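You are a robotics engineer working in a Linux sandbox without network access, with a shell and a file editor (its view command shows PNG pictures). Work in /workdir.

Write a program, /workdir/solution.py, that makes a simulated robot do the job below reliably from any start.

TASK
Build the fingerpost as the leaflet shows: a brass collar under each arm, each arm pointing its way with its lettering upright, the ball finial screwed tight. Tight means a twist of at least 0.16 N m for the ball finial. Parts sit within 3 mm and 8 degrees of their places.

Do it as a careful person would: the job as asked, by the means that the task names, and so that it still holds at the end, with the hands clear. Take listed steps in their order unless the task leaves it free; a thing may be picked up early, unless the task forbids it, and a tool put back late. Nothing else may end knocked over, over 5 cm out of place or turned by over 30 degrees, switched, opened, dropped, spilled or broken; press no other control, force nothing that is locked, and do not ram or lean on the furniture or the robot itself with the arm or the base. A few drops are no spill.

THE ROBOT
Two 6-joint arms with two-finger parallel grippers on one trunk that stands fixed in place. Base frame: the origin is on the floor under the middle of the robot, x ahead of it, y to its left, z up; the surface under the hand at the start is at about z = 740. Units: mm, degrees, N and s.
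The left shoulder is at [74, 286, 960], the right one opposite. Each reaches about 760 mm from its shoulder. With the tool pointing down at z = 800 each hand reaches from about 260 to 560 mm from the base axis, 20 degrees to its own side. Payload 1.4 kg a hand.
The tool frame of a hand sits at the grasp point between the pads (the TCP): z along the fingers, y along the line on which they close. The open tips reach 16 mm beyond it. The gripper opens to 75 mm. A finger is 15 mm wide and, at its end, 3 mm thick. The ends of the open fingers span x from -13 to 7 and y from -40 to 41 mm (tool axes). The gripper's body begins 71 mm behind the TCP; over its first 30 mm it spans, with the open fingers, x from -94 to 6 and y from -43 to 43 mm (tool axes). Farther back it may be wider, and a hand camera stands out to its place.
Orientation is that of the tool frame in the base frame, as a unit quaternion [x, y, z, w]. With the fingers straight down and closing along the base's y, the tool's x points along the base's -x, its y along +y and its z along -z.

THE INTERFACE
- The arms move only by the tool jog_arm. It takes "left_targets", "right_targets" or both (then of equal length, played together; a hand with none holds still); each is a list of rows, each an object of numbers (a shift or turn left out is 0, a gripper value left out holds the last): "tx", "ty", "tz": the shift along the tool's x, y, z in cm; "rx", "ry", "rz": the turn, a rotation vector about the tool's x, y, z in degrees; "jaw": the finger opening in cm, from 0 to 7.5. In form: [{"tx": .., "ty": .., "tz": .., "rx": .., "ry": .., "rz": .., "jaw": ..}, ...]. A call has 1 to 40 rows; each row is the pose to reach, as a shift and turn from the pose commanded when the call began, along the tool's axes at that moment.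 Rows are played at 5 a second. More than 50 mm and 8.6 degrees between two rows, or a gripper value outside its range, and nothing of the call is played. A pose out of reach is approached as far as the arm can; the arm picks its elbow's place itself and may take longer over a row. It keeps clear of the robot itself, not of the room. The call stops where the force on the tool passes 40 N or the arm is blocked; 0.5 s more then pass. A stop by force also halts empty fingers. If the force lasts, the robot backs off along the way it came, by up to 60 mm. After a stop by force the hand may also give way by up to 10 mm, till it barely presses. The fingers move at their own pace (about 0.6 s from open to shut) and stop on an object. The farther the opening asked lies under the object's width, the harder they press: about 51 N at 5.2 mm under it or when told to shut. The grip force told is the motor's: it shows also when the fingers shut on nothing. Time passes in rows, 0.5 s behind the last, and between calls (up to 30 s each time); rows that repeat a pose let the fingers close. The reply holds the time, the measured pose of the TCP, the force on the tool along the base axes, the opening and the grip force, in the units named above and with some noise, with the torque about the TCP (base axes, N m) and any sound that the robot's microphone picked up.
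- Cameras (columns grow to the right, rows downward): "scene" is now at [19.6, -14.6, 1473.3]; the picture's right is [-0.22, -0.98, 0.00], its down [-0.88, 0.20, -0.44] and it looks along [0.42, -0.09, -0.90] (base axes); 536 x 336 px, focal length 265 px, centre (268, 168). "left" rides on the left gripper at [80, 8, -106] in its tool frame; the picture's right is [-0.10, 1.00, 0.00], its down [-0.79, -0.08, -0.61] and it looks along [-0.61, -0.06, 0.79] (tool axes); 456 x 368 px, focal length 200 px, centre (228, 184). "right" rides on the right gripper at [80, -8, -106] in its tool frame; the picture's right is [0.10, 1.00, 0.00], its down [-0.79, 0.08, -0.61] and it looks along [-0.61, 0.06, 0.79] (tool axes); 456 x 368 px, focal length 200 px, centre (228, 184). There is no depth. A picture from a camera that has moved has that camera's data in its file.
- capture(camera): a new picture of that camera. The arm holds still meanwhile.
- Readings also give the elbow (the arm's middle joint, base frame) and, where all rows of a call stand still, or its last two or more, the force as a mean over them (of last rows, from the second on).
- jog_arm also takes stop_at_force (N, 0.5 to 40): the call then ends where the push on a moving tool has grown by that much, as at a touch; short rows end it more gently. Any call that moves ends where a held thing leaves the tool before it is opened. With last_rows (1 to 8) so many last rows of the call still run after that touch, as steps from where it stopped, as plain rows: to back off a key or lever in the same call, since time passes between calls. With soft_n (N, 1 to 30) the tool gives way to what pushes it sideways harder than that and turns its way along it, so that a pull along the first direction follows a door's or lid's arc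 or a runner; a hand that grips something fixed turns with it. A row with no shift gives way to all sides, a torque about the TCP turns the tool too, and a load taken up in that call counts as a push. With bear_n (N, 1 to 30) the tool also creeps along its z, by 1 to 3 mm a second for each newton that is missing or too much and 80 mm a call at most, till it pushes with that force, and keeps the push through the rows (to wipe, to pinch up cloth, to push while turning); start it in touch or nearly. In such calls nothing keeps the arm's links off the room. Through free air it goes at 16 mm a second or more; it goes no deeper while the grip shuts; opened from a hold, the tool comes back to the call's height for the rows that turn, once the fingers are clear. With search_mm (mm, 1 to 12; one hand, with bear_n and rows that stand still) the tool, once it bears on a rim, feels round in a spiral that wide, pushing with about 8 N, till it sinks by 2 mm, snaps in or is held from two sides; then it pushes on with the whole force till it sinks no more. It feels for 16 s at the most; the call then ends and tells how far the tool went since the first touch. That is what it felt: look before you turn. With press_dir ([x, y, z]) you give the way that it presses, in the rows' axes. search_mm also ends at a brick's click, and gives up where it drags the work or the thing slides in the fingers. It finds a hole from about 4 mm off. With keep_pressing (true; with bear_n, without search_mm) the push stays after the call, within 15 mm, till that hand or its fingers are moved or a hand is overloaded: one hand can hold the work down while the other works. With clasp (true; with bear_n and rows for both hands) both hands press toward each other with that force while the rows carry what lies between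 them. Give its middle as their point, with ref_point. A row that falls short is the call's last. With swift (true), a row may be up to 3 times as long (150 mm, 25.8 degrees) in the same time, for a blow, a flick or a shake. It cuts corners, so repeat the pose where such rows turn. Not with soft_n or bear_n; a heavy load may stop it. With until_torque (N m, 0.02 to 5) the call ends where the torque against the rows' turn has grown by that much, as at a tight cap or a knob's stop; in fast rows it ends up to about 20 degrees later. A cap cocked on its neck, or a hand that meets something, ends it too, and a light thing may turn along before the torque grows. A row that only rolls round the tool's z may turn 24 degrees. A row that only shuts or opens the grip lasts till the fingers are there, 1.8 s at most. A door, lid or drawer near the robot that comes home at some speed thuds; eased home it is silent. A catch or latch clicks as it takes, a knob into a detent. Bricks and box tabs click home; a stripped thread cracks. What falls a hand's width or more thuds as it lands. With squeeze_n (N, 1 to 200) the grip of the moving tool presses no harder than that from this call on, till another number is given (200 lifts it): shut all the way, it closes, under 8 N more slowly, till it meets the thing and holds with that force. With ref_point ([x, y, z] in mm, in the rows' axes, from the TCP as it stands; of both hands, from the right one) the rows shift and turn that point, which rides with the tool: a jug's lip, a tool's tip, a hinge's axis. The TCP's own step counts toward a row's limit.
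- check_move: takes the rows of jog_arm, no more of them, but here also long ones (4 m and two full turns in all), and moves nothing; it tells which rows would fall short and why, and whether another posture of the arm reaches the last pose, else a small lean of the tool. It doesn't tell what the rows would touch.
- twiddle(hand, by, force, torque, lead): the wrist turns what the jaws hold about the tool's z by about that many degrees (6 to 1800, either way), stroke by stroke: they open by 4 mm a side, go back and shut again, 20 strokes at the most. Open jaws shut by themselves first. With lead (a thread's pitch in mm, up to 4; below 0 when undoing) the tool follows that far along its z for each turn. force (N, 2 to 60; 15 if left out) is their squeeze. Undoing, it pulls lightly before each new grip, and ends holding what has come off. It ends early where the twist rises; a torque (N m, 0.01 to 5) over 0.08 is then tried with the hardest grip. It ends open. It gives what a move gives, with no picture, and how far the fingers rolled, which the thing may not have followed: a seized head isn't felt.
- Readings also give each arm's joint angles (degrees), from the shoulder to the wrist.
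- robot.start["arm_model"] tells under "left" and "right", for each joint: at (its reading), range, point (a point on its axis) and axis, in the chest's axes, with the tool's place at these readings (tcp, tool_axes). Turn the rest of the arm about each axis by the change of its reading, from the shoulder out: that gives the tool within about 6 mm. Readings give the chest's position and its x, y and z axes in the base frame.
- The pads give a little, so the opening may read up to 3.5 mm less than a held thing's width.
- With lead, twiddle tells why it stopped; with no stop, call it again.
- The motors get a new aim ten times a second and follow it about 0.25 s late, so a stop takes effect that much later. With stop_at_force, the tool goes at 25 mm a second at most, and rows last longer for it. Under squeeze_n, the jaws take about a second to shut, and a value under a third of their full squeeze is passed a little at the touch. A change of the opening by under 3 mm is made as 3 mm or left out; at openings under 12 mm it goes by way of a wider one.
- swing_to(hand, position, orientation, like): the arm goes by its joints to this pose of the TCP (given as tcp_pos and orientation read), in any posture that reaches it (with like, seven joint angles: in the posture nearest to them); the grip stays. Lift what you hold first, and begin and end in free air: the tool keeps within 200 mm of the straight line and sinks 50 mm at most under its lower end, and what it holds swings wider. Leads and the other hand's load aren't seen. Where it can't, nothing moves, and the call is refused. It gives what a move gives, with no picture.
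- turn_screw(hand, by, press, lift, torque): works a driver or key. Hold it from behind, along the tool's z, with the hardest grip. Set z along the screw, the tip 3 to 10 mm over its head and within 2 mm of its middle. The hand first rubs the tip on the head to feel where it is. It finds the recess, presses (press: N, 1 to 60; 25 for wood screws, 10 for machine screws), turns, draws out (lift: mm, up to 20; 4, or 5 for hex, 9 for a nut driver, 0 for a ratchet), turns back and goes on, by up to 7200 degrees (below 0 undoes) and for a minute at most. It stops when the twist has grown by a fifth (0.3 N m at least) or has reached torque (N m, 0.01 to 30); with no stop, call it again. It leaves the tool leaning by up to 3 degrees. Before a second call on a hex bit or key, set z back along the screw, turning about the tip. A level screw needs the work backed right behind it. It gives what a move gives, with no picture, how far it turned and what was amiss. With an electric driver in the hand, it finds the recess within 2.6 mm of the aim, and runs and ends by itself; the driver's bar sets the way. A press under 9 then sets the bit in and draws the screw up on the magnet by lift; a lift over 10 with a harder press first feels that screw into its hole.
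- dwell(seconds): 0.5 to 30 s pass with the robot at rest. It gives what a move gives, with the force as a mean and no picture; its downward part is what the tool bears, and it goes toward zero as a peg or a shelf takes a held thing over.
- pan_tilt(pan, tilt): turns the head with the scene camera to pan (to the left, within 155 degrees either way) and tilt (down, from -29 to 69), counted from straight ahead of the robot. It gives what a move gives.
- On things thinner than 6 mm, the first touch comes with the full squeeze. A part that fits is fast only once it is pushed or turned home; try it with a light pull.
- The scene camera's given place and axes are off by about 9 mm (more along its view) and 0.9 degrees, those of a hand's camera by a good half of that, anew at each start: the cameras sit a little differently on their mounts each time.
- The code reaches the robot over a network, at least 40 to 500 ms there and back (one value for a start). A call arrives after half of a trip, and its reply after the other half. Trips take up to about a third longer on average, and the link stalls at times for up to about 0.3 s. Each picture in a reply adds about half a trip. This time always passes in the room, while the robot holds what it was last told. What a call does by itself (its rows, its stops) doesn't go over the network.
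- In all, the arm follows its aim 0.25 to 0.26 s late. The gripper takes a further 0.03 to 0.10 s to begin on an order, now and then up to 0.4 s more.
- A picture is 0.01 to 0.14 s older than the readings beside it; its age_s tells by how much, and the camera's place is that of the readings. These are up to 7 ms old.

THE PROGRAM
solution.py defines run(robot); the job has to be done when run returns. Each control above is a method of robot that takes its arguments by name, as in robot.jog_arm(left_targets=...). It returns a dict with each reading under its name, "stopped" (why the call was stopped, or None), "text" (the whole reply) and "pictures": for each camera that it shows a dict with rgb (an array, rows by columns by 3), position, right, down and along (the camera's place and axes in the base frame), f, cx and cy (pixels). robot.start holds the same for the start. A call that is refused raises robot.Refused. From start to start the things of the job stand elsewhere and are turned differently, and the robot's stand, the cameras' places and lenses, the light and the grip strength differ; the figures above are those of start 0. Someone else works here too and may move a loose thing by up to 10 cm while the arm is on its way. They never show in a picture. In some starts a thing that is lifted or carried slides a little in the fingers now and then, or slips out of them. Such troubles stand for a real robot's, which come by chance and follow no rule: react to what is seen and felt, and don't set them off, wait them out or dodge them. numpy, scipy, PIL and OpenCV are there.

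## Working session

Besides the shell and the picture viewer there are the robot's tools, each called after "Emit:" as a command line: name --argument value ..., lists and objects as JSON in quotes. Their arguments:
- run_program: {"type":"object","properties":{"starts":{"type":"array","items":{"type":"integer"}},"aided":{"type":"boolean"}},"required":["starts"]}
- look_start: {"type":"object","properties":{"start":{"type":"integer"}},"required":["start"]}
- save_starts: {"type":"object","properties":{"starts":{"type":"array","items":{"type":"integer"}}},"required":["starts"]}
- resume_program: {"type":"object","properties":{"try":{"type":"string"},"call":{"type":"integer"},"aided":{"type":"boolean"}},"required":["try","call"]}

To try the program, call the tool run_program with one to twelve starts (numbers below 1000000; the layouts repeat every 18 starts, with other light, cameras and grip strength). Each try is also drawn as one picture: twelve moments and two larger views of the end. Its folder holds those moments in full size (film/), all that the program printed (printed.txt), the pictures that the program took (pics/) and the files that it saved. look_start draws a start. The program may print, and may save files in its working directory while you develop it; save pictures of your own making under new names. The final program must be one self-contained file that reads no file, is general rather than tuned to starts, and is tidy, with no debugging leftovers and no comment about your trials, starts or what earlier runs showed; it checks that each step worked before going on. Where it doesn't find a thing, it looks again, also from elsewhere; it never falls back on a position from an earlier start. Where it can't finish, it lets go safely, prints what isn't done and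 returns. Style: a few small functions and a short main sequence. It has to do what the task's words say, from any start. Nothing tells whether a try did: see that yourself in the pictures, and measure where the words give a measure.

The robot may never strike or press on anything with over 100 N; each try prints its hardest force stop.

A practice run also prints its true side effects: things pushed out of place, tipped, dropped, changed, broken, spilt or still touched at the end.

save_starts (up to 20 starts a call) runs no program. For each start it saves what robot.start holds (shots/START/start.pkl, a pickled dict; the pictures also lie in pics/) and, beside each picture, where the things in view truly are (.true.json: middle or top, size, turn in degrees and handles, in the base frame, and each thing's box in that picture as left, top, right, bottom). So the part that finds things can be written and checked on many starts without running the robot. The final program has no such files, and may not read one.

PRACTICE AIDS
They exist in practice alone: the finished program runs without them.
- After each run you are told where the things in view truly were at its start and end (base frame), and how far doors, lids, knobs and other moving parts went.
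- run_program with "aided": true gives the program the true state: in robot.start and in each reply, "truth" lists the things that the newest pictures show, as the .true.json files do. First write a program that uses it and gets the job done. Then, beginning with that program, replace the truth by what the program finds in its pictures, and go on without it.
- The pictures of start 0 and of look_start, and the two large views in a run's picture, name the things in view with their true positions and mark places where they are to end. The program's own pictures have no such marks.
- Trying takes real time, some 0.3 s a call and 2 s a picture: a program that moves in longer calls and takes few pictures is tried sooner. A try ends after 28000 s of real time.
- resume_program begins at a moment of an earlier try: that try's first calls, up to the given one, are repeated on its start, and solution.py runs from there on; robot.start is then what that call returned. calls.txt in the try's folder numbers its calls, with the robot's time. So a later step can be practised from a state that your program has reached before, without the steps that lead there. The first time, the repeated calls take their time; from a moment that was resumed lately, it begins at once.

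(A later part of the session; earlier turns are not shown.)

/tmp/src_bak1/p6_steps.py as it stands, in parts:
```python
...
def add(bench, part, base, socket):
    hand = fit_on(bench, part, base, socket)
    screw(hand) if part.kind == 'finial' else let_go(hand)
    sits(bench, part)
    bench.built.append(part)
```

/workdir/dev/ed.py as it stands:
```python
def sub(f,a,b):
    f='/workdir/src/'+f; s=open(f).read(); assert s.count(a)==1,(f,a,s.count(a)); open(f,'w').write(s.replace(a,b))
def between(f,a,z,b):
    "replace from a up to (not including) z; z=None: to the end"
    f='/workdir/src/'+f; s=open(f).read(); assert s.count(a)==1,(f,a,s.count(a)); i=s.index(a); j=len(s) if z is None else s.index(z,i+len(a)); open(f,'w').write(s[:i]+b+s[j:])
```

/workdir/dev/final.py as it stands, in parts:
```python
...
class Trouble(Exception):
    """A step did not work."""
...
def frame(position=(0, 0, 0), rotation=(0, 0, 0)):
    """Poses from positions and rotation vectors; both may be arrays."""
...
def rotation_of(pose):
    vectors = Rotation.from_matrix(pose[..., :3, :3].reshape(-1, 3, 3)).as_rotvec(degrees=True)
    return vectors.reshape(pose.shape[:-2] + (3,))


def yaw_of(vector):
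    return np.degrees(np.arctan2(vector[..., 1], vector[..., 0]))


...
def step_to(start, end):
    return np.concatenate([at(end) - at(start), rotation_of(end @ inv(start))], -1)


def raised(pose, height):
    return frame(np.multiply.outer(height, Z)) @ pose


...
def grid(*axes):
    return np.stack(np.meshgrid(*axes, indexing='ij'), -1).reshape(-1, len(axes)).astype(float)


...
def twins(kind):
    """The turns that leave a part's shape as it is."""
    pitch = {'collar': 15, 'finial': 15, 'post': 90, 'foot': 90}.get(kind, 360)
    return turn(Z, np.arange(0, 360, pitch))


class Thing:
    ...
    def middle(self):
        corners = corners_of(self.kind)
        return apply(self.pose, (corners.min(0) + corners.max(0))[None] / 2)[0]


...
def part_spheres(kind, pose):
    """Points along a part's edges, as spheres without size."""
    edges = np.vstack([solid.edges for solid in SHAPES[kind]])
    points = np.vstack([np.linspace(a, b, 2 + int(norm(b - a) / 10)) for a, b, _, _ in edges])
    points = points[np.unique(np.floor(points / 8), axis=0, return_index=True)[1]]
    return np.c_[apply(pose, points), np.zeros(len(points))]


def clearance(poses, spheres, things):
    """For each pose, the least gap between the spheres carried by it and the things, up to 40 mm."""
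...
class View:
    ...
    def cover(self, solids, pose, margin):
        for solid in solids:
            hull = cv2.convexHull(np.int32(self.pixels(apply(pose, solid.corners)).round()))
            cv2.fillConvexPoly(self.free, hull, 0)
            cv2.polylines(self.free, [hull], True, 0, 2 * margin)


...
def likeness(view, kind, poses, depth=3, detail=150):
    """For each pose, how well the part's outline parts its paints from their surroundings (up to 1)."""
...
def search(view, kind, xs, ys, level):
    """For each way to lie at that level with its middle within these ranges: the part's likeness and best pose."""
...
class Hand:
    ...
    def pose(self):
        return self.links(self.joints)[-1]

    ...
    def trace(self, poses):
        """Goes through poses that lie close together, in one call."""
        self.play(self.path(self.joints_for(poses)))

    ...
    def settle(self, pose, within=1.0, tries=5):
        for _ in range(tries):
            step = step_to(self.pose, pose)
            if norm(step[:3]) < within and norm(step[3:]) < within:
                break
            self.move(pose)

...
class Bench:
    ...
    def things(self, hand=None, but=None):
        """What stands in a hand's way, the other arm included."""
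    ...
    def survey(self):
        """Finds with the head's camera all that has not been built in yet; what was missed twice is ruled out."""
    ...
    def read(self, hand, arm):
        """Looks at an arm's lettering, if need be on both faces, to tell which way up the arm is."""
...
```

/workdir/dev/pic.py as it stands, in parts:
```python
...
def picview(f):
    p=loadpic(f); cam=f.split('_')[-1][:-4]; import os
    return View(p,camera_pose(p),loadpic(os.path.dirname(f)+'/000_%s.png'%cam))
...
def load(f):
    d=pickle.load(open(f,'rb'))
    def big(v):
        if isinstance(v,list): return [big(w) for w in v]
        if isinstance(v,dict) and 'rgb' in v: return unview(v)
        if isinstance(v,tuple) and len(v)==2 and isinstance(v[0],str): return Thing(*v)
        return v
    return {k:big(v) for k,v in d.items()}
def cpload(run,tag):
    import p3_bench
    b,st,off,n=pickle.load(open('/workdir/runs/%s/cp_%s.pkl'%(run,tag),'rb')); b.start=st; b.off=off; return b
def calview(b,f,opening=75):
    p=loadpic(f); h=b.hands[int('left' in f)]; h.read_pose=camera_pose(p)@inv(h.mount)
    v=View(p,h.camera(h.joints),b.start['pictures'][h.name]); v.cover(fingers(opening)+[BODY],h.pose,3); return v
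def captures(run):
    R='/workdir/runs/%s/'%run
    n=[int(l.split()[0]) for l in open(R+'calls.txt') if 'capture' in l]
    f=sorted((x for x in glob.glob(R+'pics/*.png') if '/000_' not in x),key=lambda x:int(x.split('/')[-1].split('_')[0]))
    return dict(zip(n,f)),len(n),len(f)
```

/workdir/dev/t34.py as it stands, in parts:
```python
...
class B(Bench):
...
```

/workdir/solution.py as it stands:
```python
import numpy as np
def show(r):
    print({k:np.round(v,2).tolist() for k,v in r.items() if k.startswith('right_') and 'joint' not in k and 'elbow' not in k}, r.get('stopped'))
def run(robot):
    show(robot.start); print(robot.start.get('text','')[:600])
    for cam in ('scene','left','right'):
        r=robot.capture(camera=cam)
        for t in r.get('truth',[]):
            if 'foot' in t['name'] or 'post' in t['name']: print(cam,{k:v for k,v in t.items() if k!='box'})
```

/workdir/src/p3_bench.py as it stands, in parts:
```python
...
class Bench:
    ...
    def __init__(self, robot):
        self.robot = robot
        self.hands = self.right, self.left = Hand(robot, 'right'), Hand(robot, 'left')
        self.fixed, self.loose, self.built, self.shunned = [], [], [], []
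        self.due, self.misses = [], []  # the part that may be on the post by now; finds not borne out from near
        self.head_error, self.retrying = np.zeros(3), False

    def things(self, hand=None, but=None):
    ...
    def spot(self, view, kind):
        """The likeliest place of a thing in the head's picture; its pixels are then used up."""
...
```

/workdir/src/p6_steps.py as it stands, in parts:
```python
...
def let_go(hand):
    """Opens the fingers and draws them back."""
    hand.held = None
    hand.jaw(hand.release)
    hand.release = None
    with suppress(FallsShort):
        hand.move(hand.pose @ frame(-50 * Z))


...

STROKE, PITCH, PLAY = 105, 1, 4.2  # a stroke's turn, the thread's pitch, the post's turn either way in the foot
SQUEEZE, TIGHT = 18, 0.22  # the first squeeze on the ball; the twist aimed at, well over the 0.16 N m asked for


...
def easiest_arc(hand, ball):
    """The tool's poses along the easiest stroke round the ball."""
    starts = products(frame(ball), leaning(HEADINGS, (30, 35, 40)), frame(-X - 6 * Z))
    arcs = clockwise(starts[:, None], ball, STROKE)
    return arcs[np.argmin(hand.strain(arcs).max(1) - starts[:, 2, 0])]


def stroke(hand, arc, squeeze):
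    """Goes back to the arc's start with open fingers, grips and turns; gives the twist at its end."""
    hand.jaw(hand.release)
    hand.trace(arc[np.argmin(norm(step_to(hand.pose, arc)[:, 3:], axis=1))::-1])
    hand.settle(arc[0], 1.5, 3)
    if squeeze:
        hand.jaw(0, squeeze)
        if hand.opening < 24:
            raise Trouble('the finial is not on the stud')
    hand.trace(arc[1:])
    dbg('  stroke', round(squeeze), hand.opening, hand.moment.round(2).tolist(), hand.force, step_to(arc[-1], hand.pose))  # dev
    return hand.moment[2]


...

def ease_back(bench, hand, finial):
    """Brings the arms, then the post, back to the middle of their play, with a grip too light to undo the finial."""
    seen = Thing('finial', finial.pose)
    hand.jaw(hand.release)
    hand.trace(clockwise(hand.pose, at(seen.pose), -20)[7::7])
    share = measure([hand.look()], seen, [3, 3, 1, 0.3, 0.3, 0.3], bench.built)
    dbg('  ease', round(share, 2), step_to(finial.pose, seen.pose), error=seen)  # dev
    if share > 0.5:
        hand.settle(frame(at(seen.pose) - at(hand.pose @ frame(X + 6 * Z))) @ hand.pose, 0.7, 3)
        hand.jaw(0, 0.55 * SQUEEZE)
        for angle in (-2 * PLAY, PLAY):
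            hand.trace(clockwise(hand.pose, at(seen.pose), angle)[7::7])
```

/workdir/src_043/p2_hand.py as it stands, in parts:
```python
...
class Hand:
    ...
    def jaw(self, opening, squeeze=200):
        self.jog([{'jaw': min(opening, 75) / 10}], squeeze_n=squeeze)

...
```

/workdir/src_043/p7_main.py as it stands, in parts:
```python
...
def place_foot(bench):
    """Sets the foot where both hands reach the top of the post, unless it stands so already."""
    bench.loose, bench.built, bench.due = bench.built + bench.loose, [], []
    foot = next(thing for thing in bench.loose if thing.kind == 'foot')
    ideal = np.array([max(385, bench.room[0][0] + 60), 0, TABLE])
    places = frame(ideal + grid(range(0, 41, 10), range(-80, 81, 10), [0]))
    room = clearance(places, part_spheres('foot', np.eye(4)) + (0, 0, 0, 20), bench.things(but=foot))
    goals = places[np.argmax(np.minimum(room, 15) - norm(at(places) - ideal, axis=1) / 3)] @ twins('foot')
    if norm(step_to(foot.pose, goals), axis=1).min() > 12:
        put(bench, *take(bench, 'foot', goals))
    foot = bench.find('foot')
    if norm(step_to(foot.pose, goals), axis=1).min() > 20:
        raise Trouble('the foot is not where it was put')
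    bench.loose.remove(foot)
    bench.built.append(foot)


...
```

```bash
cd /workdir/runs; for d in 0[123]*_start*; do f=$d/log.txt; [ -f $f ] || f=$d/printed.txt; n=$(grep -c "stroke" $f 2>/dev/null); [ "${n:-0}" -gt 3 ] && { echo "$d $n"; grep "stroke" $f | tail -n 3 | cut -c1-150; }; done 2>/dev/null | head -90; echo; grep -h "base foot" 04[13]_start*/log.txt | awk '{print $5}' | sort -n | tr '\n' ' '
```

```text
026_start0 21
 638 1159s   stroke 18 30.5 [0.15, -0.07, 0.09] [-4.3 -8.3 -5.7] [-0.1  2.1 -2.6  0.6  0.8  0.2] 
 643 1176s   stroke 19 30.5 [0.02, -0.1, 0.1] [-0.7 -2.2 -0.1] [ 0.8  0.1 -0.9  1.   0.   0.6] 
 650 1194s   stroke 20 30.5 [0.07, 0.01, 0.46] [-2.7 -8.5  0.1] [ 0.8  1.7 -1.2  0.   0.3  1.3] 
026_start3 21
 684 1311s   stroke 18 30.7 [0.0, -0.05, 0.08] [-1.6 -3.6  0.1] [0.6 0.7 0.3 0.2 0.1 0.5] 
 689 1328s   stroke 19 30.7 [0.07, -0.02, 0.11] [-4.3 -7.6  0.7] [ 0.8  1.2 -0.5  0.7 -0.1  0.8] 
 694 1346s   stroke 20 30.5 [-0.02, 0.08, 0.43] [ 0.3 -1.9  0.6] [ 1.1  2.6  0.1  0.5 -0.1  1.6] 
032_start5 23
 814 1300s   stroke 30.6 [0.0, -0.04, 0.06] [ 2.5 -2.3  1.1] [ 1.9 -0.3 -0.1  0.1 -0.7  0.2] 
 819 1316s   stroke 30.6 [-0.02, -0.05, 0.43] [-3.9  0.5 -3. ] [ 2.7 -0.1 -0.3  0.5 -0.2  2. ] 
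 824 1332s   stroke 30.6 [0.04, -0.09, 0.42] [-7.   3.7 -4.5] [ 2.8 -0.1  0.7  0.4 -0.2  1.7] 
034_start16 23
1142 1883s   stroke 30.5 [0.04, -0.05, 0.11] [-9.6  1.6 -0.7] [ 0.3 -0.3 -0.5  0.3 -0.6  0.3] 
1146 1900s   stroke 30.5 [0.08, -0.12, 0.39] [-10.    0.3  -0.1] [ 3.2 -0.2  0.3  0.2 -0.4  1.5] 
1150 1916s   stroke 30.5 [0.02, 0.0, 0.38] [-4.5  0.   0.1] [ 2.9 -0.9  0.5  0.3 -0.4  2. ] 
035_start10 22
 768 1286s   stroke 30.4 [0.07, -0.01, 0.12] [-3.2 -8.   0.3] [ 0.7  0.3 -1.1  0.5 -0.   0. ] 
 773 1303s   stroke 30.7 [-0.01, 0.07, 0.38] [ 0.2 -2.9  0.5] [-0.1  0.3 -0.2 -0.1  0.8  1.8] 
 778 1319s   stroke 30.4 [0.04, 0.02, 0.35] [-0.7 -2.3 -0.5] [ 0.9  0.4  1.  -0.3  0.1  1.4] 
035_start4 22
 965 1769s   stroke 30.4 [0.0, 0.01, 0.12] [ 0.9 -1.4  0.2] [ 0.4 -1.7 -1.1  0.   0.3  0.7] 
 970 1787s   stroke 30.4 [0.0, 0.01, 0.2] [-2.1 -4.9  0.9] [ 0.2 -1.4 -1.6 -0.1  0.4  0.6] 
 975 1804s   stroke 29.6 [0.06, 0.03, 0.33] [-2.6 -8.8 -0.6] [ 5.2 -2.6 -2.1 -0.5 -0.7  0.3] 
035_start8 23
 743 1467s   stroke 30.5 [0.05, -0.08, 0.23] [-2.5 -4.5 -2.4] [ 0.5  1.  -0.1  0.5  0.5  1.1] 
 747 1484s   stroke 30.6 [0.17, 0.01, 0.45] [-3.5 -8.  -4.6] [-1.4  1.8 -0.4  0.3  0.9  1.9] 
 751 1500s   stroke 30.6 [-0.04, 0.13, 0.44] [4.1 4.1 1.5] [-1.4  2.2  0.7  0.1  0.6  2.1] 
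036_start0 23
 683 1368s   stroke 30.5 [0.09, 0.01, 0.1] [-3.  -5.2 -0.2] [ 0.1  1.9  1.   0.7 -0.2  0.1] 
 688 1384s   stroke 30.5 [0.07, 0.0, 0.46] [-4.  -8.8  0.6] [ 2.   2.3  0.4  0.3 -0.1  1.6] 
 692 1399s   stroke 30.5 [0.05, 0.08, 0.45] [-0.2 -3.  -0.5] [-2.9  2.4  1.9  0.3  0.3  2. ] 
036_start11 25
 749 1552s   stroke 30.6 [0.05, 0.02, 0.29] [-0.1 -2.5  0.1] [ 0.1  2.6 -0.9  0.3  0.2  1. ] 
 754 1569s   stroke 30.6 [0.1, 0.02, 0.34] [-4.3 -9.1 -1. ] [ 0.8  2.7 -0.9  0.4  0.2  1.3] 
 758 1585s   stroke 30.6 [0.13, 0.03, 0.37] [-4.5 -7.5  0.5] [ 0.5  2.3 -0.5  0.5  0.6  1.8] 
036_start15 22
1003 2106s   stroke 30.4 [0.01, -0.06, 0.07] [-3.8  0.8 -0.5] [ 0.3 -1.  -0.5  0.1 -0.8  0.2] 
1008 2123s   stroke 30.4 [0.15, -0.25, 0.36] [-7.9  1.2  0.3] [ 1.4 -1.  -0.5  0.3 -0.4  0.9] 
1014 2140s   stroke 30.4 [0.01, -0.03, 0.37] [-7.3  1.1 -0.3] [ 0.4 -1.3 -0.6 -0.  -0.2  1. ] 
036_start2 23
 700 1538s   stroke 30.3 [0.04, -0.01, 0.09] [-1.  -3.6  0.6] [ 1.7  0.8 -0.1  0.8 -0.2  0.6] 
 705 1555s   stroke 30.6 [0.06, 0.02, 0.42] [-1.5 -7.3  0.1] [2.  2.3 0.3 0.5 0.1 1.7] 
 711 1574s   stroke 30.6 [0.06, -0.05, 0.45] [-3.  -7.   0.8] [ 1.2  2.3 -0.2  0.3 -0.   1.5] 
036_start7 23
 696 1497s   stroke 30.6 [0.03, -0.05, 0.11] [-3.4  1.  -0.3] [-0.3  0.3 -1.4  0.3 -0.3  0.7] 
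 702 1515s   stroke 30.6 [0.01, -0.05, 0.39] [-7.2  3.1 -0.8] [ 0.2  1.9 -0.2  0.7  0.1  1.7] 
 706 1531s   stroke 30.6 [0.05, 0.01, 0.33] [-3.6  1.  -0.6] [ 1.2  2.1  0.5  0.3 -0.1  2.1] 
036_start9 24
 768 1632s   stroke 53.7 [0.05, -0.03, 0.04] [-2.3 -5.2 -2.5] [-0.1 -0.7  1.2  0.5 -0.2  0.2] 
 772 1648s   stroke 30.4 [0.1, 0.03, 0.43] [-3.6 -8.8  0.5] [-0.5  2.5  0.9  0.3  0.2  1.5] 
 777 1665s   stroke 30.4 [0.06, 0.02, 0.35] [-1.5 -5.2 -4.6] [0.  2.1 0.2 0.6 0.4 1.6] 
038_start1 23
 721 1668s   stroke 30.5 [0.05, -0.02, 0.12] [-8.9  3.5 -5.3] [-0.2  0.6 -0.7  0.2 -0.1  0.4] 
 725 1684s   stroke 30.7 [0.0, -0.05, 0.34] [-5.6  1.   0.1] [0.8 1.4 0.2 0.3 0.2 1.2] 
 729 1701s   stroke 30.5 [-0.01, -0.09, 0.34] [-7.1  2.2 -5.9] [ 1.1  1.5 -1.1  0.6  0.4  1.7] 
038_start10 24
 698 1456s   stroke 30.4 [0.04, -0.11, 0.32] [-6.7  3.4 -0.7] [-0.4  4.  -0.3  0.7  0.3  1.7] 
 702 1471s   stroke 30.7 [-0.01, 0.05, 0.38] [-0.1 -1.8 -0.1] [-0.5  2.3  0.4  0.7  0.5  2. ] 
 708 1489s   stroke 30.4 [-0.04, -0.07, 0.35] [-5.5  2.3 -0.5] [ 0.3  1.1 -0.3  0.4  0.9  1.6] 
038_start12 23
 751 1730s   stroke 30.4 [-0.06, -0.04, 0.07] [-5.1  1.5 -4.7] [ 0.4 -0.1 -1.3  0.5 -0.1  0.4] 
 756 1747s   stroke 30.4 [0.03, -0.04, 0.31] [-4.1 -0.7 -2.5] [0.8 0.6 0.2 0.  0.4 1.4] 
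 761 1764s   stroke 30.4 [0.02, 0.05, 0.34] [ 3.9 -2.5  1.1] [ 0.1 -1.1  0.6  0.1  0.2  1.1] 
038_start13 23
 801 1729s   stroke 30.4 [0.0, -0.02, 0.1] [-3.4  1.7  0.6] [ 0.5 -1.6  1.   0.1 -0.6  0.6] 
 805 1744s   stroke 30.6 [0.01, 0.02, 0.4] [ 2.4 -1.2  0.4] [ 1.7 -1.1  1.2  0.3 -0.4  1.8] 
 809 1760s   stroke 30.6 [0.01, -0.02, 0.41] [-3.3  0.4 -1.9] [ 2.6 -0.5  0.3  0.3 -0.6  1.7] 
038_start14 23
 834 1634s   stroke 30.3 [-0.02, -0.05, 0.13] [-4.2  1.8 -2.8] [ 1.4  1.2 -3.2  0.9 -0.4  0.4] 
 839 1650s   stroke 30.7 [-0.02, 0.0, 0.33] [-3.5  0.5  0.7] [ 1.8  0.  -1.  -0.  -0.4  1.5] 
 844 1666s   stroke 30.3 [0.02, -0.06, 0.37] [-3.5 -0.3  0. ] [ 2.  -0.3 -0.8 -0.  -0.3  1.8] 
038_start16 23
 785 1631s   stroke 30.5 [0.11, -0.02, 0.15] [-1.8 -4.7  0.6] [-0.   0.6 -2.3  0.5  0.5  0.2] 
 790 1648s   stroke 30.5 [-0.06, 0.01, 0.35] [-1.4 -4.5 -0.4] [ 1.9  0.5  0.  -0.3 -0.1  1.4] 
 794 1664s   stroke 30.5 [-0.02, -0.03, 0.46] [-4.1 -6.6  0.1] [ 2.   0.6  0.2 -0.1  0.2  1.5] 
038_start17 23
 720 1647s   stroke 30.3 [0.02, -0.04, 0.1] [-3.5 -5.   0.9] [ 0.9  0.5 -1.   0.3  0.5  0.2] 
 725 1665s   stroke 30.3 [0.08, -0.06, 0.37] [-2.9 -6.   0.3] [0.8 0.7 0.9 0.1 0.2 1.7] 
 729 1681s   stroke 30.3 [0.02, 0.04, 0.37] [-1.6 -5.1  0.1] [ 0.2  1.4 -0.4  0.   0.3  1.6] 
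038_start3 23
 750 1589s   stroke 30.7 [0.03, 0.06, 0.09] [-1.  -3.7  0.6] [-0.7  1.1  0.3  0.2 -0.   0.7] 
 755 1606s   stroke 30.5 [0.01, -0.05, 0.35] [-2.1 -5.5 -0.9] [0.8 1.7 0.  0.2 0.1 1.4] 
 760 1624s   stroke 30.5 [0.0, 0.0, 0.36] [-2.1 -4.8 -0.9] [-0.1  1.9  0.2  0.1  0.   1.3] 
038_start4 25
 732 1571s   stroke 30.4 [0.04, 0.03, 0.3] [-3.1 -7.1 -0.4] [-0.4  0.4  0.1  0.2  0.1  1.3] 
 737 1588s   stroke 30.4 [0.08, 0.05, 0.39] [-2.2 -4.9  0.8] [-0.5 -0.   0.8 -0.1  0.4  1.8] 
 741 1604s   stroke 30.4 [0.03, 0.01, 0.32] [2.7 2.5 0.9] [ 0.8 -1.3  1.2  0.1  0.8  1.6] 
038_start5 23
 792 1564s   stroke 30.5 [-0.02, -0.09, 0.15] [3.5 4.1 2.4] [0.4 2.2 0.5 0.6 0.  0.6] 

0.7 0.73 0.76 0.76 0.77 0.77 0.77 0.78 0.78 0.78 0.78 0.78 0.79 0.79 0.79 0.79 0.8 0.81 0.81 0.81 0.82 0.82 0.82 0.82 0.82 0.82 0.83 0.83 0.84 0.84 0.84 0.85 0.85 0.85 0.86 0.86 0.86 0.86 0.86 0.86 0.87 0.87 0.87 0.87 0.87 0.87 0.87 0.89 0.89 0.89 0.9 0.91 0.91 0.92 0.92 0.92 0.92 0.92 0.93 0.93 0.94 0.94 0.94 0.95 0.95 0.95 0.95 0.95 0.95 0.95 0.96 0.96 0.96 0.96 0.96 0.96 
```

```bash
cd /workdir/dev; export OMP_NUM_THREADS=1; cat > t44.py <<'E'
from t34 import *
R='/workdir/runs/044_start145/pics/'
builtins.dbg=lambda *a,**k:0
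v=picview(R+'108_scene.png'); sc,pose=search(v,'foot',(180,900),(-620,620),TABLE)[0]
e=np.array([385,-2,740])-at(pose); print(e)
b=B(R+'108_scene.png',e); b.survey(); print([(t.kind,t.middle.round()) for t in b.loose[:1]+b.loose[6:7]])
for f in ('173','180'):
  for rep in range(3):
    b.f=R+f+'_scene.png'; b.survey(); print(f,[(t.kind,t.middle.round(),round(yaw_of(t.pose[:3,2 if t.kind=='post' else 0]))) for t in b.loose[:1]+b.loose[6:7]])
foot=b.loose[0]
ideal = np.array([max(385, b.room[0][0] + 60), 0, TABLE])
places = frame(ideal + grid(range(0, 41, 10), range(-80, 81, 10), [0]))
room = clearance(places, part_spheres('foot', np.eye(4)) + (0, 0, 0, 20), b.things(but=foot))
print(room.reshape(5,-1).round()); print(at(places[np.argmax(np.minimum(room, 15) - norm(at(places) - ideal, axis=1) / 3)]))
E
python t44.py
```

```text
[6.  8.3 0. ]
[('foot', array([385.,  -2., 762.])), ('post', array([ 387., -245.,  758.]))]
173 [('foot', array([322.,  -3., 762.]), -92), ('post', array([471., -72., 758.]), 140)]
173 [('foot', array([322.,  -3., 762.]), -92), ('post', array([471., -72., 758.]), 140)]
173 [('foot', array([322.,  -3., 762.]), -92), ('post', array([471., -72., 758.]), 140)]
180 [('foot', array([322.,  -3., 762.]), -92), ('post', array([471., -72., 758.]), 140)]
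180 [('foot', array([322.,  -3., 762.]), -92), ('post', array([471., -72., 758.]), 140)]
180 [('foot', array([322.,  -3., 762.]), -92), ('post', array([471., -72., 758.]), 140)]
[[-21. -24. -24. -23. -23. -24. -24. -24. -24. -22. -21. -21. -21. -21. -18. -13.  -6.]
 [-24. -24. -24. -24. -24. -23. -24. -24. -23. -21. -21. -21. -21. -21. -18. -13.  -7.]
 [-24. -24. -24. -24. -24. -24. -23. -23. -21. -21. -21. -21. -21. -21. -17. -14.  -7.]
 [-24. -24. -24. -24. -24. -24. -23. -21. -21. -23. -21. -21. -21. -21. -18. -14.  -8.]
 [-24. -24. -24. -24. -24. -24. -21. -21. -23. -21. -21. -21. -21. -21. -19. -15.  -9.]]
[385.   0. 740.]
```

```bash
cd /workdir/runs; python - <<'E'
import glob,re,numpy as np
o=[]
for d in sorted(glob.glob('03[2-9]_start*')+glob.glob('04[13]_start*')):
    try: L=open(d+'/log.txt').read().split('\n')
    except: continue
    f=[]
    for l in L:
        m=re.search(r'stroke (?:\d+ )?(\d+\.\d) \[(.*?)\]',l)
        if m and float(m[1])<40: f.append(float(m[2].split(',')[2]))
        if 'TROUBLE screw' in l and f: f.append(np.nan)
    if len(f)>10:
        i=[k for k,x in enumerate(f) if not x<0.195]; o.append('%s:%d%s(%.2f)'%(d[-7:].split('t')[-1],i[0]+1 if i else -1,'T' if i and np.isnan(f[i[0]]) else '',np.nanmedian(f[:17])))
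print(*o)
E
grep -h "follow foot" 04[13]_start*/log.txt | cut -c1-110; grep -l until_torque */solution.py | head
```

```text
5:21(0.10) 16:21(0.10) 10:20(0.11) 4:20(0.10) 8:20(0.10) 0:21(0.10) 11:21(0.10) 15:20(0.10) 2:21(0.11) 7:21(0.10) 9:20(0.10) 1:21(0.11) 10:21(0.12) 12:21(0.10) 13:21(0.11) 14:21(0.12) 16:21(0.11) 17:21(0.09) 3:21(0.09) 4:20(0.11) 5:21(0.10) 6:20(0.09) 8:20(0.09) 113:21(0.09) 114:20(0.11) 115:21(0.09) 116:20(0.10) 117:21(0.10) 119:21(0.11) 121:21(0.09) 123:20(0.10) 118:20(0.10) 120:21(0.12) 122:20(0.09) 124:21(0.11) 125:21T(0.09) 126:20(0.09) 127:21(0.11) 128:20(0.10) 129:21(0.10) 130:21(0.10) 136:20(0.10) 138:21(0.11)
 274  518s follow foot [ 0.  0.  0.  0. -0.  0.] ERR [  3.4 -40.4   0. ] 12.2
 319  668s follow foot [ 0.  0.  0.  0. -0.  0.] ERR [  3.4 -40.4   0. ] 12.2
 363  817s follow foot [0. 0. 0. 0. 0. 0.] ERR [  3.4 -40.4   0. ] 12.2
 406  972s follow foot [0. 0. 0. 0. 0. 0.] ERR [  3.4 -40.4   0. ] 12.2
 452 1133s follow foot [0. 0. 0. 0. 0. 0.] ERR [  3.4 -40.4   0. ] 12.2
 498 1298s follow foot [ 0.  0.  0.  0. -0.  0.] ERR [  3.4 -40.4   0. ] 12.2
 544 1455s follow foot [ 0.  0.  0. -0. -0.  0.] ERR [  3.4 -40.4   0. ] 12.2
 590 1621s follow foot [ 0.  0.  0. -0. -0.  0.] ERR [  3.4 -40.4   0. ] 12.2
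 634 1783s follow foot [ 0.  0.  0. -0. -0.  0.] ERR [  3.4 -40.4   0. ] 12.2
 128  265s follow foot [-0.2  2.4 -0.4  0.2 -0.4 -0.2] ERR [-1.4  1.8 -0.9] 0.5
 265  518s follow foot [ 2.7  1.2 -1.1  0.2  0.1 -0.4] ERR [ 2.2  0.1 -1.8] 0.5
 620 1241s follow foot [-1.   2.5 -1.6  0.1 -0.5  0.3] ERR [ 1.   2.7 -2.2] 0.7
 789 1756s follow foot [-0.   0.1 -1.9  0.2 -0.5 -0.1] ERR [ 1.   2.7 -2.6] 0.6
 130  286s follow foot [ 0.8  1.5 -0.5 -0.  -0.4  0. ] ERR [ 0.9 -0.7 -0.2] 0.5
 278  645s follow foot [ 1.  -1.2 -0.6  0.1  0.1 -0.4] ERR [ 2.  -1.9 -0.4] 0.6
 414  950s follow foot [-1.5  1.3 -0.3 -0.   0.2  0.7] ERR [ 0.5 -0.6 -0. ] 0.5
 446 1039s follow foot [ 0.8 -1.1  0.3  0.  -0.5 -0.3] ERR [ 1.1 -1.8  0.5] 0.4
 477 1123s follow foot [-0.5  2.2 -1.1  0.2 -0.2  0.2] ERR [ 0.6  0.4 -0.8] 0.2
 522 1239s follow foot [ 0.5 -1.8 -0.1  0.  -0.4 -0.1] ERR [ 1.1 -1.4  0.2] 0.4
 553 1327s follow foot [-0.2  0.3  0.1 -0.  -0.5  0.1] ERR [ 0.9 -1.1  0.3] 0.5
 590 1422s follow foot [ 1.  -0.2 -1.3 -0.  -0.  -1.1] ERR [ 2.  -1.3 -1.1] 1.2
 641 1555s follow foot [-1.5  1.6 -0.5  0.2 -0.2  1.2] ERR [ 0.4  0.2 -0.2] 0.2
 673 1637s follow foot [ 1.7 -1.5 -1.5 -0.1 -0.  -1.2] ERR [ 2.2 -1.2 -1.3] 1.2
 708 1730s follow foot [-3.   0.7  0.9 -0.4  0.2  0.7] ERR [-0.7 -0.3  1.2] 1.0
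 364  726s follow foot [-0.3  4.6 -0.9 -0.2 -0.3  0.2] ERR [-1.7  1.  -1.2] 1.5
 537 1114s follow foot [ 1.9 -0.8 -0.7  0.2  0.1 -0.6] ERR [ 0.5  0.1 -1. ] 1.0
 581 1233s follow foot [-2.   0.9 -1.5 -0.1 -0.2  0.5] ERR [-1.7  1.2 -1.8] 1.4
 623 1347s follow foot [ 0.1 -0.  -1.2  0.  -0.3  0. ] ERR [-1.7  1.1 -1.5] 1.4
 665 1456s follow foot [ 0.3  0.1 -1.7 -0.4 -0.  -0.2] ERR [-1.2  1.3 -2. ] 1.3
 708 1573s follow foot [ 1.5 -1.2 -0.7  0.2  0.1 -0.4] ERR [ 0.3 -0.1 -1.1] 1.0
 751 1688s follow foot [-1.8  1.4 -1.3 -0.2 -0.4  0.5] ERR [-1.7  1.5 -1.6] 1.3
 795 1803s follow foot [ 0.9 -1.9 -1.5 -0.3  0.2 -0. ] ERR [-0.5 -0.4 -1.8] 1.3
 840 1921s follow foot [-1.1  1.1 -1.1 -0.5 -0.2  0.1] ERR [-1.8  0.8 -1.4] 1.4
 884 2040s follow foot [ 1.3 -2.  -1.1 -0.5  0.1 -0.4] ERR [-0.3 -1.2 -1.4] 1.1
 541  970s follow foot [ 0.9  0.7 -0.2 -0.5 -0.2 -0.1] ERR [-1.   2.3 -0.9] 0.9
  85  180s follow foot [ 0.6  2.2 -1.1  0.5  0.   0.2] ERR [ 0.3  0.9 -1.7] 0.5
 573 1242s follow foot [ 0.5  0.5 -1.4 -0.8 -0.9 -0.5] ERR [ 1.8  1.4 -2.6] 0.6
 617 1362s follow foot [-2.1 -0.3 -0.7 -0.4 -0.2  0.4] ERR [-0.   0.9 -2. ] 0.3
 662 1477s follow foot [ 1.3  0.6 -1.3 -0.6 -0.9 -0.4] ERR [ 0.9  1.6 -2.5] 0.6
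 706 1594s follow foot [ 0.9 -0.6 -1.3 -0.7 -0.8 -0.1] ERR [ 1.9  1.  -2.5] 0.6
 750 1706s follow foot [-0.5  0.5 -1.3 -0.7 -0.8  0.2] ERR [ 1.3  1.6 -2.6] 0.5
 793 1821s follow foot [-1.6 -1.2 -1.  -0.5 -0.2  0.3] ERR [-0.   0.3 -2.2] 0.2
 837 1933s follow foot [-0.3  0.4 -0.6 -0.4 -0.2  0. ] ERR [-0.4  0.7 -1.8] 0.3
 881 2050s follow foot [ 0.4 -0.4 -0.5 -0.4  0.2  0.1] ERR [ 0.2  0.3 -1.8] 0.6
 925 2159s follow foot [ 2.2  0.4 -1.3 -0.7 -0.8 -0.7] ERR [ 2.   0.8 -2.5] 0.6
 744 1329s follow foot [ 0.1  0.3 -0.5 -0.5  0.4  0.1] ERR [-1.   0.7 -1.7] 0.5
 919 1825s follow foot [-0.1 -0.1 -0.5 -0.6  0.4 -0.1] ERR [-1.1  0.6 -1.7] 0.4
 414  915s follow foot [0.81] [ 1.6  0.8 -1.1  0.2  0.2 -0.2] ERR [ 2.1 -0.6 -0.7] 0.5
  78  174s follow foot [0.82] [ 0.   2.2 -0.4  0.2 -0.3  0.4] ERR [-0.1  1.2 -1.2] 0.4
 352  637s follow foot [0.88] [ 3.6  0.5  1.2  0.  -0.1  0. ] ERR [ 2.8 -1.   1.3] 0.6
 777 1627s follow foot [0.88] [-2.6  2.4 -0.8 -0.  -0.1  0.1] ERR [ 0.2  1.4 -0.8] 0.6
 747 1732s follow foot [0.76] [-0.4  1.3  0.6 -0.9  0.2 -1.6] ERR [-1.6 -0.7  0.1] 1.0
```

```bash
cd /workdir/dev; cp -r ../src ../src_044; python - <<'E'
from ed import *
s=open('../src/p6_steps.py').read()
a=s.index("def stroke(hand, arc, squeeze):"); z=s.index("def ease_back(")
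s=s[:a]+'''def stroke(hand, arc, start, squeeze):
    """Goes along the arc to the start with open fingers, grips, and turns to its end; gives the twist there."""
    hand.jaw(hand.release)
    here = np.argmin(norm(step_to(hand.pose, arc)[:, 3:], axis=1))
    hand.trace(arc[np.linspace(here, start, abs(here - start) + 1).round().astype(int)])
    hand.settle(arc[start], 1.5, 3)
    hand.jaw(0, squeeze)
    if hand.opening < 24:
        raise Trouble('the finial is not on the stud')
    hand.trace(arc[start + 1:])
    dbg('  stroke', round(squeeze), hand.opening, hand.moment.round(2).tolist(), hand.force, step_to(arc[-1], hand.pose))  # dev
    return hand.moment[2]


def screw(bench, hand, ball, seat):
    """Turns the finial down until it is tight in two strokes running; gives the twist.

    While it is loose, the strokes tell what the joints' friction shows as twist. The strokes after these are short,
    and the fingers are to slip on the ball before they turn the foot; where they slip too soon, they squeeze harder.
    """
    arc, squeeze, twists = easiest_arc(hand, ball), SQUEEZE, [0]
    while len(bench.idle_twists) < LOOSE_STROKES:
        sunk = np.clip(ball[2] - seat[2], 0, (len(twists) + len(bench.idle_twists)) * PITCH * STROKE / 360)
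        bench.idle_twists.append(stroke(hand, raised(arc, -sunk), 0, squeeze))
'''+s[z:]
E
grep -n "finial\b.*ball\|ball" ../runs/043_start118/log.txt | head -3; grep -h "ease\|seat finial" ../runs/043_start1*/log.txt | cut -c1-120 | head -30; grep -h "pressed" ../runs/043_start1*/log.txt | tail -n 3
```

```text
 811 1999s   ease 0.91 [-0.6  0.   1.9  0.   0.  -0. ] ERR [ 1.3 -0.7  1.8]
 821 2016s   seat finial 0.9 0.78 [ 0.2 -0.8  1.5 -0.1 -0.1 -0. ] ERR [ 2.1 -2.6  1.4]
 799 1759s   ease 0.93 [ 3.3  0.8  0.8 -0.   0.  -0. ] ERR [ 1.9 -3.1  0.2]
 808 1772s   seat finial 0.88 0.72 [ 3.2  2.7  0.7 -0.  -0.2 -0.1] ERR [ 1.9 -1.2  0.1]
 808 1932s   ease 0.86 [ 0.3  2.5  1.5 -0.   0.   0. ] ERR [ 2.  -0.1  0.6]
 818 1949s   seat finial 0.78 0.73 [ 0.8  2.   1.3 -0.1  0.   0. ] ERR [ 1.5 -0.7  0.5]
 788 1689s   ease 0.95 [ 3.2  2.9  1.5 -0.1 -0.   0. ] ERR [0.2 1.1 1.3]
 798 1702s   seat finial 0.83 0.76 [ 2.9  2.4  1.3 -0.1 -0.2  0. ] ERR [-0.1  0.6  1.1]
 782 1639s   seat finial 0.95 0.79 [ 1.5 -3.4  1.7  0.   0.1  0.1] ERR [ 0.7 -1.2  1.2]
 820 1749s   ease 0.92 [-0.5 -1.3  2.2  0.   0.   0. ] ERR [-0.2 -0.   1.8]
 830 1762s   seat finial 0.9 0.77 [-1.   0.4  1.7  0.1  0.1 -0.1] ERR [-0.7  1.6  1.2]
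 696 1726s   ease 0.86 [ 1.3 -0.2  2.   0.   0.  -0. ] ERR [ 1.2 -0.6  0.9]
 706 1743s   seat finial 0.8 0.81 [ 2.4  0.3  1.8 -0.1 -0.1  0.3] ERR [ 2.3 -0.1  0.7]
 754 1714s   ease 0.9 [ 3.  -0.2  2.  -0.   0.  -0. ] ERR [1.3 0.3 0.9]
 764 1730s   seat finial 0.89 0.8 [ 4.1 -0.3  2.3 -0.1 -0.1  0. ] ERR [1.4 0.2 1.1]
 721 1518s   ease 0.95 [ 1.4  0.5  1.8  0.   0.  -0. ] ERR [ 0.  -0.   1.7]
 731 1533s   seat finial 0.84 0.77 [ 4.2  0.2  0.6 -0.1  0.1 -0.1] ERR [ 2.9 -0.4  0.5]
 746 1672s   ease 0.94 [ 2.6  0.4  1.3 -0.   0.  -0. ] ERR [ 1.4 -0.1  0.6]
 756 1687s   seat finial 0.79 0.77 [ 3.7  0.2  1.  -0.1 -0.1 -0.1] ERR [ 2.4 -0.3  0.3]
 716 1684s   ease 0.95 [-0.4  0.7  1.5 -0.   0.  -0. ] ERR [ 2.1 -1.5  1.5]
 726 1700s   seat finial 0.84 0.75 [ 0.4 -0.   1.3 -0.   0.1  0. ] ERR [ 3.  -2.3  1.3]
 680 1464s   ease 0.95 [0.9 1.6 1.9 0.  0.  0. ] ERR [ 0.8 -0.1  2.1]
 690 1478s   seat finial 0.79 0.77 [ 2.1 -0.2  1.7 -0.   0.   0.1] ERR [ 2.  -2.9  1.9]
 752 1745s   seat finial 0.85 0.82 [ 0.8 -6.4  0.9 -0.1  0.1  0.2] ERR [-0.8 -6.2 -0.1]
 787 1831s   ease 0.92 [ 2.  -0.7  2.3 -0.  -0.   0. ] ERR [ 0.4 -0.5  1.2]
 797 1845s   seat finial 0.93 0.8 [ 0.9  1.1  2.2 -0.1  0.  -0.3] ERR [-0.7  0.4  1.2]
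 514 1054s   pressed [  0.1  -1.1 -15.   -0.4   0.4  -0.2] [-1.4 -1.5 -1.3] 
 552 1130s   pressed [-1.2 -0.2 -8.1 -0.3 -0.2  0.1] [ 3.9 -2.1  0.6] 
 612 1258s   pressed [-0.4  1.  -2.4  0.8 -0.7 -0.2] [4.2 5.2 5.9] 
```

```bash
cd /workdir/dev; python - <<'E'
from ed import *
f='../src/p6_steps.py'; s=open(f).read()
a=s.index("def stroke(hand, arc, squeeze):"); z=s.index("def ease_back(")
s=s[:a]+'''def stroke(hand, arc, start, squeeze):
    """Goes along the arc to the start with open fingers, grips, and turns to its end; gives the twist there."""
    hand.jaw(hand.release)
    here = np.argmin(norm(step_to(hand.pose, arc)[:, 3:], axis=1))
    hand.trace(arc[np.linspace(here, start, abs(here - start) + 1).round().astype(int)])
    hand.settle(arc[start], 1.5, 3)
    hand.jaw(0, squeeze)
    if hand.opening < 24:
        raise Trouble('the finial is not on the stud')
    hand.trace(arc[start + 1:])
    dbg('  stroke', round(squeeze), hand.opening, hand.moment.round(2).tolist(), hand.force, step_to(arc[-1], hand.pose))  # dev
    return hand.moment[2]


def screw(hand, ball, seat, idle):
    """Turns the finial down until it is tight in two strokes running; gives the twist.

    While it is loose, `idle` gathers what the joints' friction shows as twist. The last strokes are short, and the
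    fingers are to slip on the ball before they turn the foot; where they slip too soon, they squeeze harder.
    """
    arc, squeeze, twists = easiest_arc(hand, ball), SQUEEZE, [0]
    for count in range(1, 60):
        lower = raised(arc, -np.clip(ball[2] - seat[2], 0, count * PITCH * STROKE / 360))
        if len(idle) * STROKE < LOOSE_TURN:
            idle.append(stroke(hand, lower, 0, squeeze))
            continue
        twists.append(stroke(hand, lower, len(arc) - 5, squeeze) - np.median(idle))
        if min(twists[-2:]) > TIGHT:
            return max(twists)
        if twists[-1] < TIGHT:
            squeeze = min(1.15 * squeeze, 3 * SQUEEZE) if twists[-1] > 0.09 or len(twists) > 16 else SQUEEZE
    raise Trouble('the finial does not get tight')


'''+s[z:]
open(f,'w').write(s)
sub('p6_steps.py',"""STROKE, PITCH, PLAY = 105, 1, 4.2  # a stroke's turn, the thread's pitch, the post's turn either way in the foot
""","""STROKE, PITCH, PLAY = 105, 1, 4.2  # a stroke's turn, the thread's pitch, the post's turn either way in the foot
LOOSE_TURN = 5.5 * 360  # the finial meets the top arm after about six turns
""")
sub('p7_main.py',"""        hand.held = None
    screw(hand, ball, at(finial.pose))
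""","""        hand.held, bench.idle_twists = None, []
    twist = screw(hand, ball, at(finial.pose), bench.idle_twists)
    print(f'The finial is tightened with {twist:.2f} N m.')
""")
sub('p3_bench.py',"""        self.head_error, self.retrying = np.zeros(3), False
""","""        self.head_error, self.retrying, self.idle_twists = np.zeros(3), False, []
""")
sub('p7_main.py',"""    places = frame(ideal + grid(range(0, 41, 10), range(-80, 81, 10), [0]))
""","""    places = frame(ideal + grid(range(0, 41, 10), range(-120, 121, 10), [0]))
""")
sub('p7_main.py',"""    goals = places[np.argmax(np.minimum(room, 15) - norm(at(places) - ideal, axis=1) / 3)] @ twins('foot')
""","""    merits = np.minimum(room, 15) - norm(at(places) - ideal, axis=1) / 3 - 100 * (room < -12)
    goals = places[merits.argmax()] @ twins('foot')
""")
E
cat > t45.py <<'E'
from pic import *
import builtins,re; builtins.dbg=lambda *a,**k:0
from p7_main import *
def cases():
    for d in sorted(glob.glob('/workdir/runs/04[13]_start*')):
        run=d.split('/')[-1]; C=captures(run)[0]; seen=set()
        cps={int(f.split('cp_')[1][:-4]):pickle.load(open(f,'rb'))[3] for f in glob.glob(d+'/cp_*.pkl')}
        for l in open(d+'/log.txt'):
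            if 'follow foot' not in l: continue
            n=int(l.split()[0]); tag=max((t for t in cps if cps[t]<=n),key=cps.get)
            if tag in seen: continue
            seen.add(tag); b=cpload(run,tag)
            if not b.built: continue
            yield run,n,b,C[max(k for k in C if k<n and 'scene' in C[k])],C[max(k for k in C if k<=n)]
if __name__=='__main__':
  for run,n,b,f,g in cases():
    v=picview(f); v.pose=frame(b.head_error)@v.pose; v.cover(SHAPES['leaflet'],b.fixed[0].pose,2); whole=v.free.copy()
    foot=b.built[0]; sp=b.spot(v,'foot'); v.free=whole
    M=sp.pose@twins('foot')@inv(foot.pose); M=M[np.argsort(norm(rotation_of(M),axis=1))]
    looks=np.array([likeness(v,t.kind,M@t.pose) for t in b.built if t.kind in ('foot',*ARMS)])
    nv=calview(b,g); R=foot.pose@twins('foot')@inv(foot.pose)
    near=np.array([likeness(nv,t.kind,R@t.pose) for t in b.built if t.kind in ('foot',*ARMS)])
    print(run,n,len(b.built),step_to(foot.pose,M[0]@foot.pose)[[0,1,5]].round(),'foot',looks[0].round(2),'all',looks.sum(0).round(2),'near',near[0].round(2),near.sum(0).round(2))
E
export OMP_NUM_THREADS=1; python t45.py
```

```text
041_start112 274 5 [  3. -38. -15.] foot [0.2 0.  0.  0. ] all [ 0.1  0.  -0.   0. ] near [0.4 0.2 0.2 0.3] [0.4 0.3 0.3 0.3]
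041_start113 128 2 [ 2. -2.  1.] foot [0.5 0.2 0.2 0.2] all [0.5 0.2 0.2 0.2] near [0.8 0.3 0.3 0.2] [0.8 0.3 0.3 0.2]
041_start116 265 5 [-2. -2.  0.] foot [0.5 0.2 0.2 0.2] all [ 0.3 -0.   0.1 -0. ] near [0.6 0.  0.1 0.1] [0.8 0.2 0.2 0.2]
041_start116 620 12 [-5. -2.  1.] foot [0.5 0.  0.2 0.2] all [-0.8 -1.6 -1.4 -0.9] near [0.5 0.2 0.1 0.2] [ 1.4 -0.1  0.   0.2]
041_start118 130 2 [ 1. -3.  1.] foot [0.5 0.2 0.2 0.2] all [0.5 0.2 0.2 0.2] near [0.8 0.2 0.2 0.2] [0.8 0.2 0.2 0.2]
041_start118 278 4 [-0. -5.  1.] foot [0.5 0.2 0.2 0.2] all [0.5 0.2 0.2 0.2] near [0.6 0.1 0.2 0.1] [0.9 0.3 0.3 0.3]
041_start118 414 6 [-1. -3.  1.] foot [0.4 0.2 0.2 0.2] all [ 0.1 -0.3 -0.3 -0.1] near [0.8 0.3 0.1 0.3] [1.9 0.7 0.6 0.6]
041_start120 364 6 [-3.  4. -2.] foot [0.4 0.1 0.1 0.1] all [ 0.2 -0.4 -0.3 -0.3] near [0.7 0.3 0.2 0.3] [2.  0.9 0.7 0.8]
041_start120 537 8 [-2. -1. -3.] foot [0.3 0.1 0.1 0.1] all [ 0.6 -0.2 -0.1 -0.1] near [0.8 0.1 0.2 0.3] [2.  0.4 0.5 0.6]
041_start121 541 11 [ 5. -1.  0.] foot [0.4 0.1 0.1 0.1] all [ 0.7 -0.1 -0.3 -0.2] near [0.4 0.2 0.3 0.2] [1.8 1.  0.8 0.8]
041_start122 573 10 [2. 5. 2.] foot [0.3 0.1 0.1 0.2] all [1.8 0.5 0.5 0.7] near [0.6 0.2 0.  0.1] [2.4 0.6 0.5 0.8]
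041_start123 744 12 [ 3. -0.  0.] foot [0.4 0.1 0.1 0.1] all [1.2 0.2 0.1 0.3] near [0.2 0.2 0.2 0.2] [1.7 0.8 1.  1. ]
043_start118 414 8 [ 1. -3. -0.] foot [0.4 0.2 0.2 0.2] all [ 0.6 -0.1  0.2  0.3] near [0.6 0.1 0.2 0.2] [1.5 0.3 0.4 0.2]
043_start125 352 7 [-4. -2.  4.] foot [0.4 0.2 0.1 0.2] all [ 0.  -0.1 -0.1  0.1] near [ 0.2  0.   0.1 -0. ] [ 0.  -0.1 -0.2 -0.2]
043_start125 777 12 [-7. -4.  4.] foot [0.4 0.1 0.2 0.2] all [ 0.7 -0.1 -0.  -0.3] near [0.4 0.1 0.1 0.1] [ 2.1 -0.1  0.5  0.4]
043_start138 747 12 [ 8.  0. -4.] foot [ 0.3  0.1 -0.   0.1] all [1.7 0.9 0.5 0.9] near [0.4 0.1 0.2 0.2] [2.1 1.1 1.1 1.1]
```

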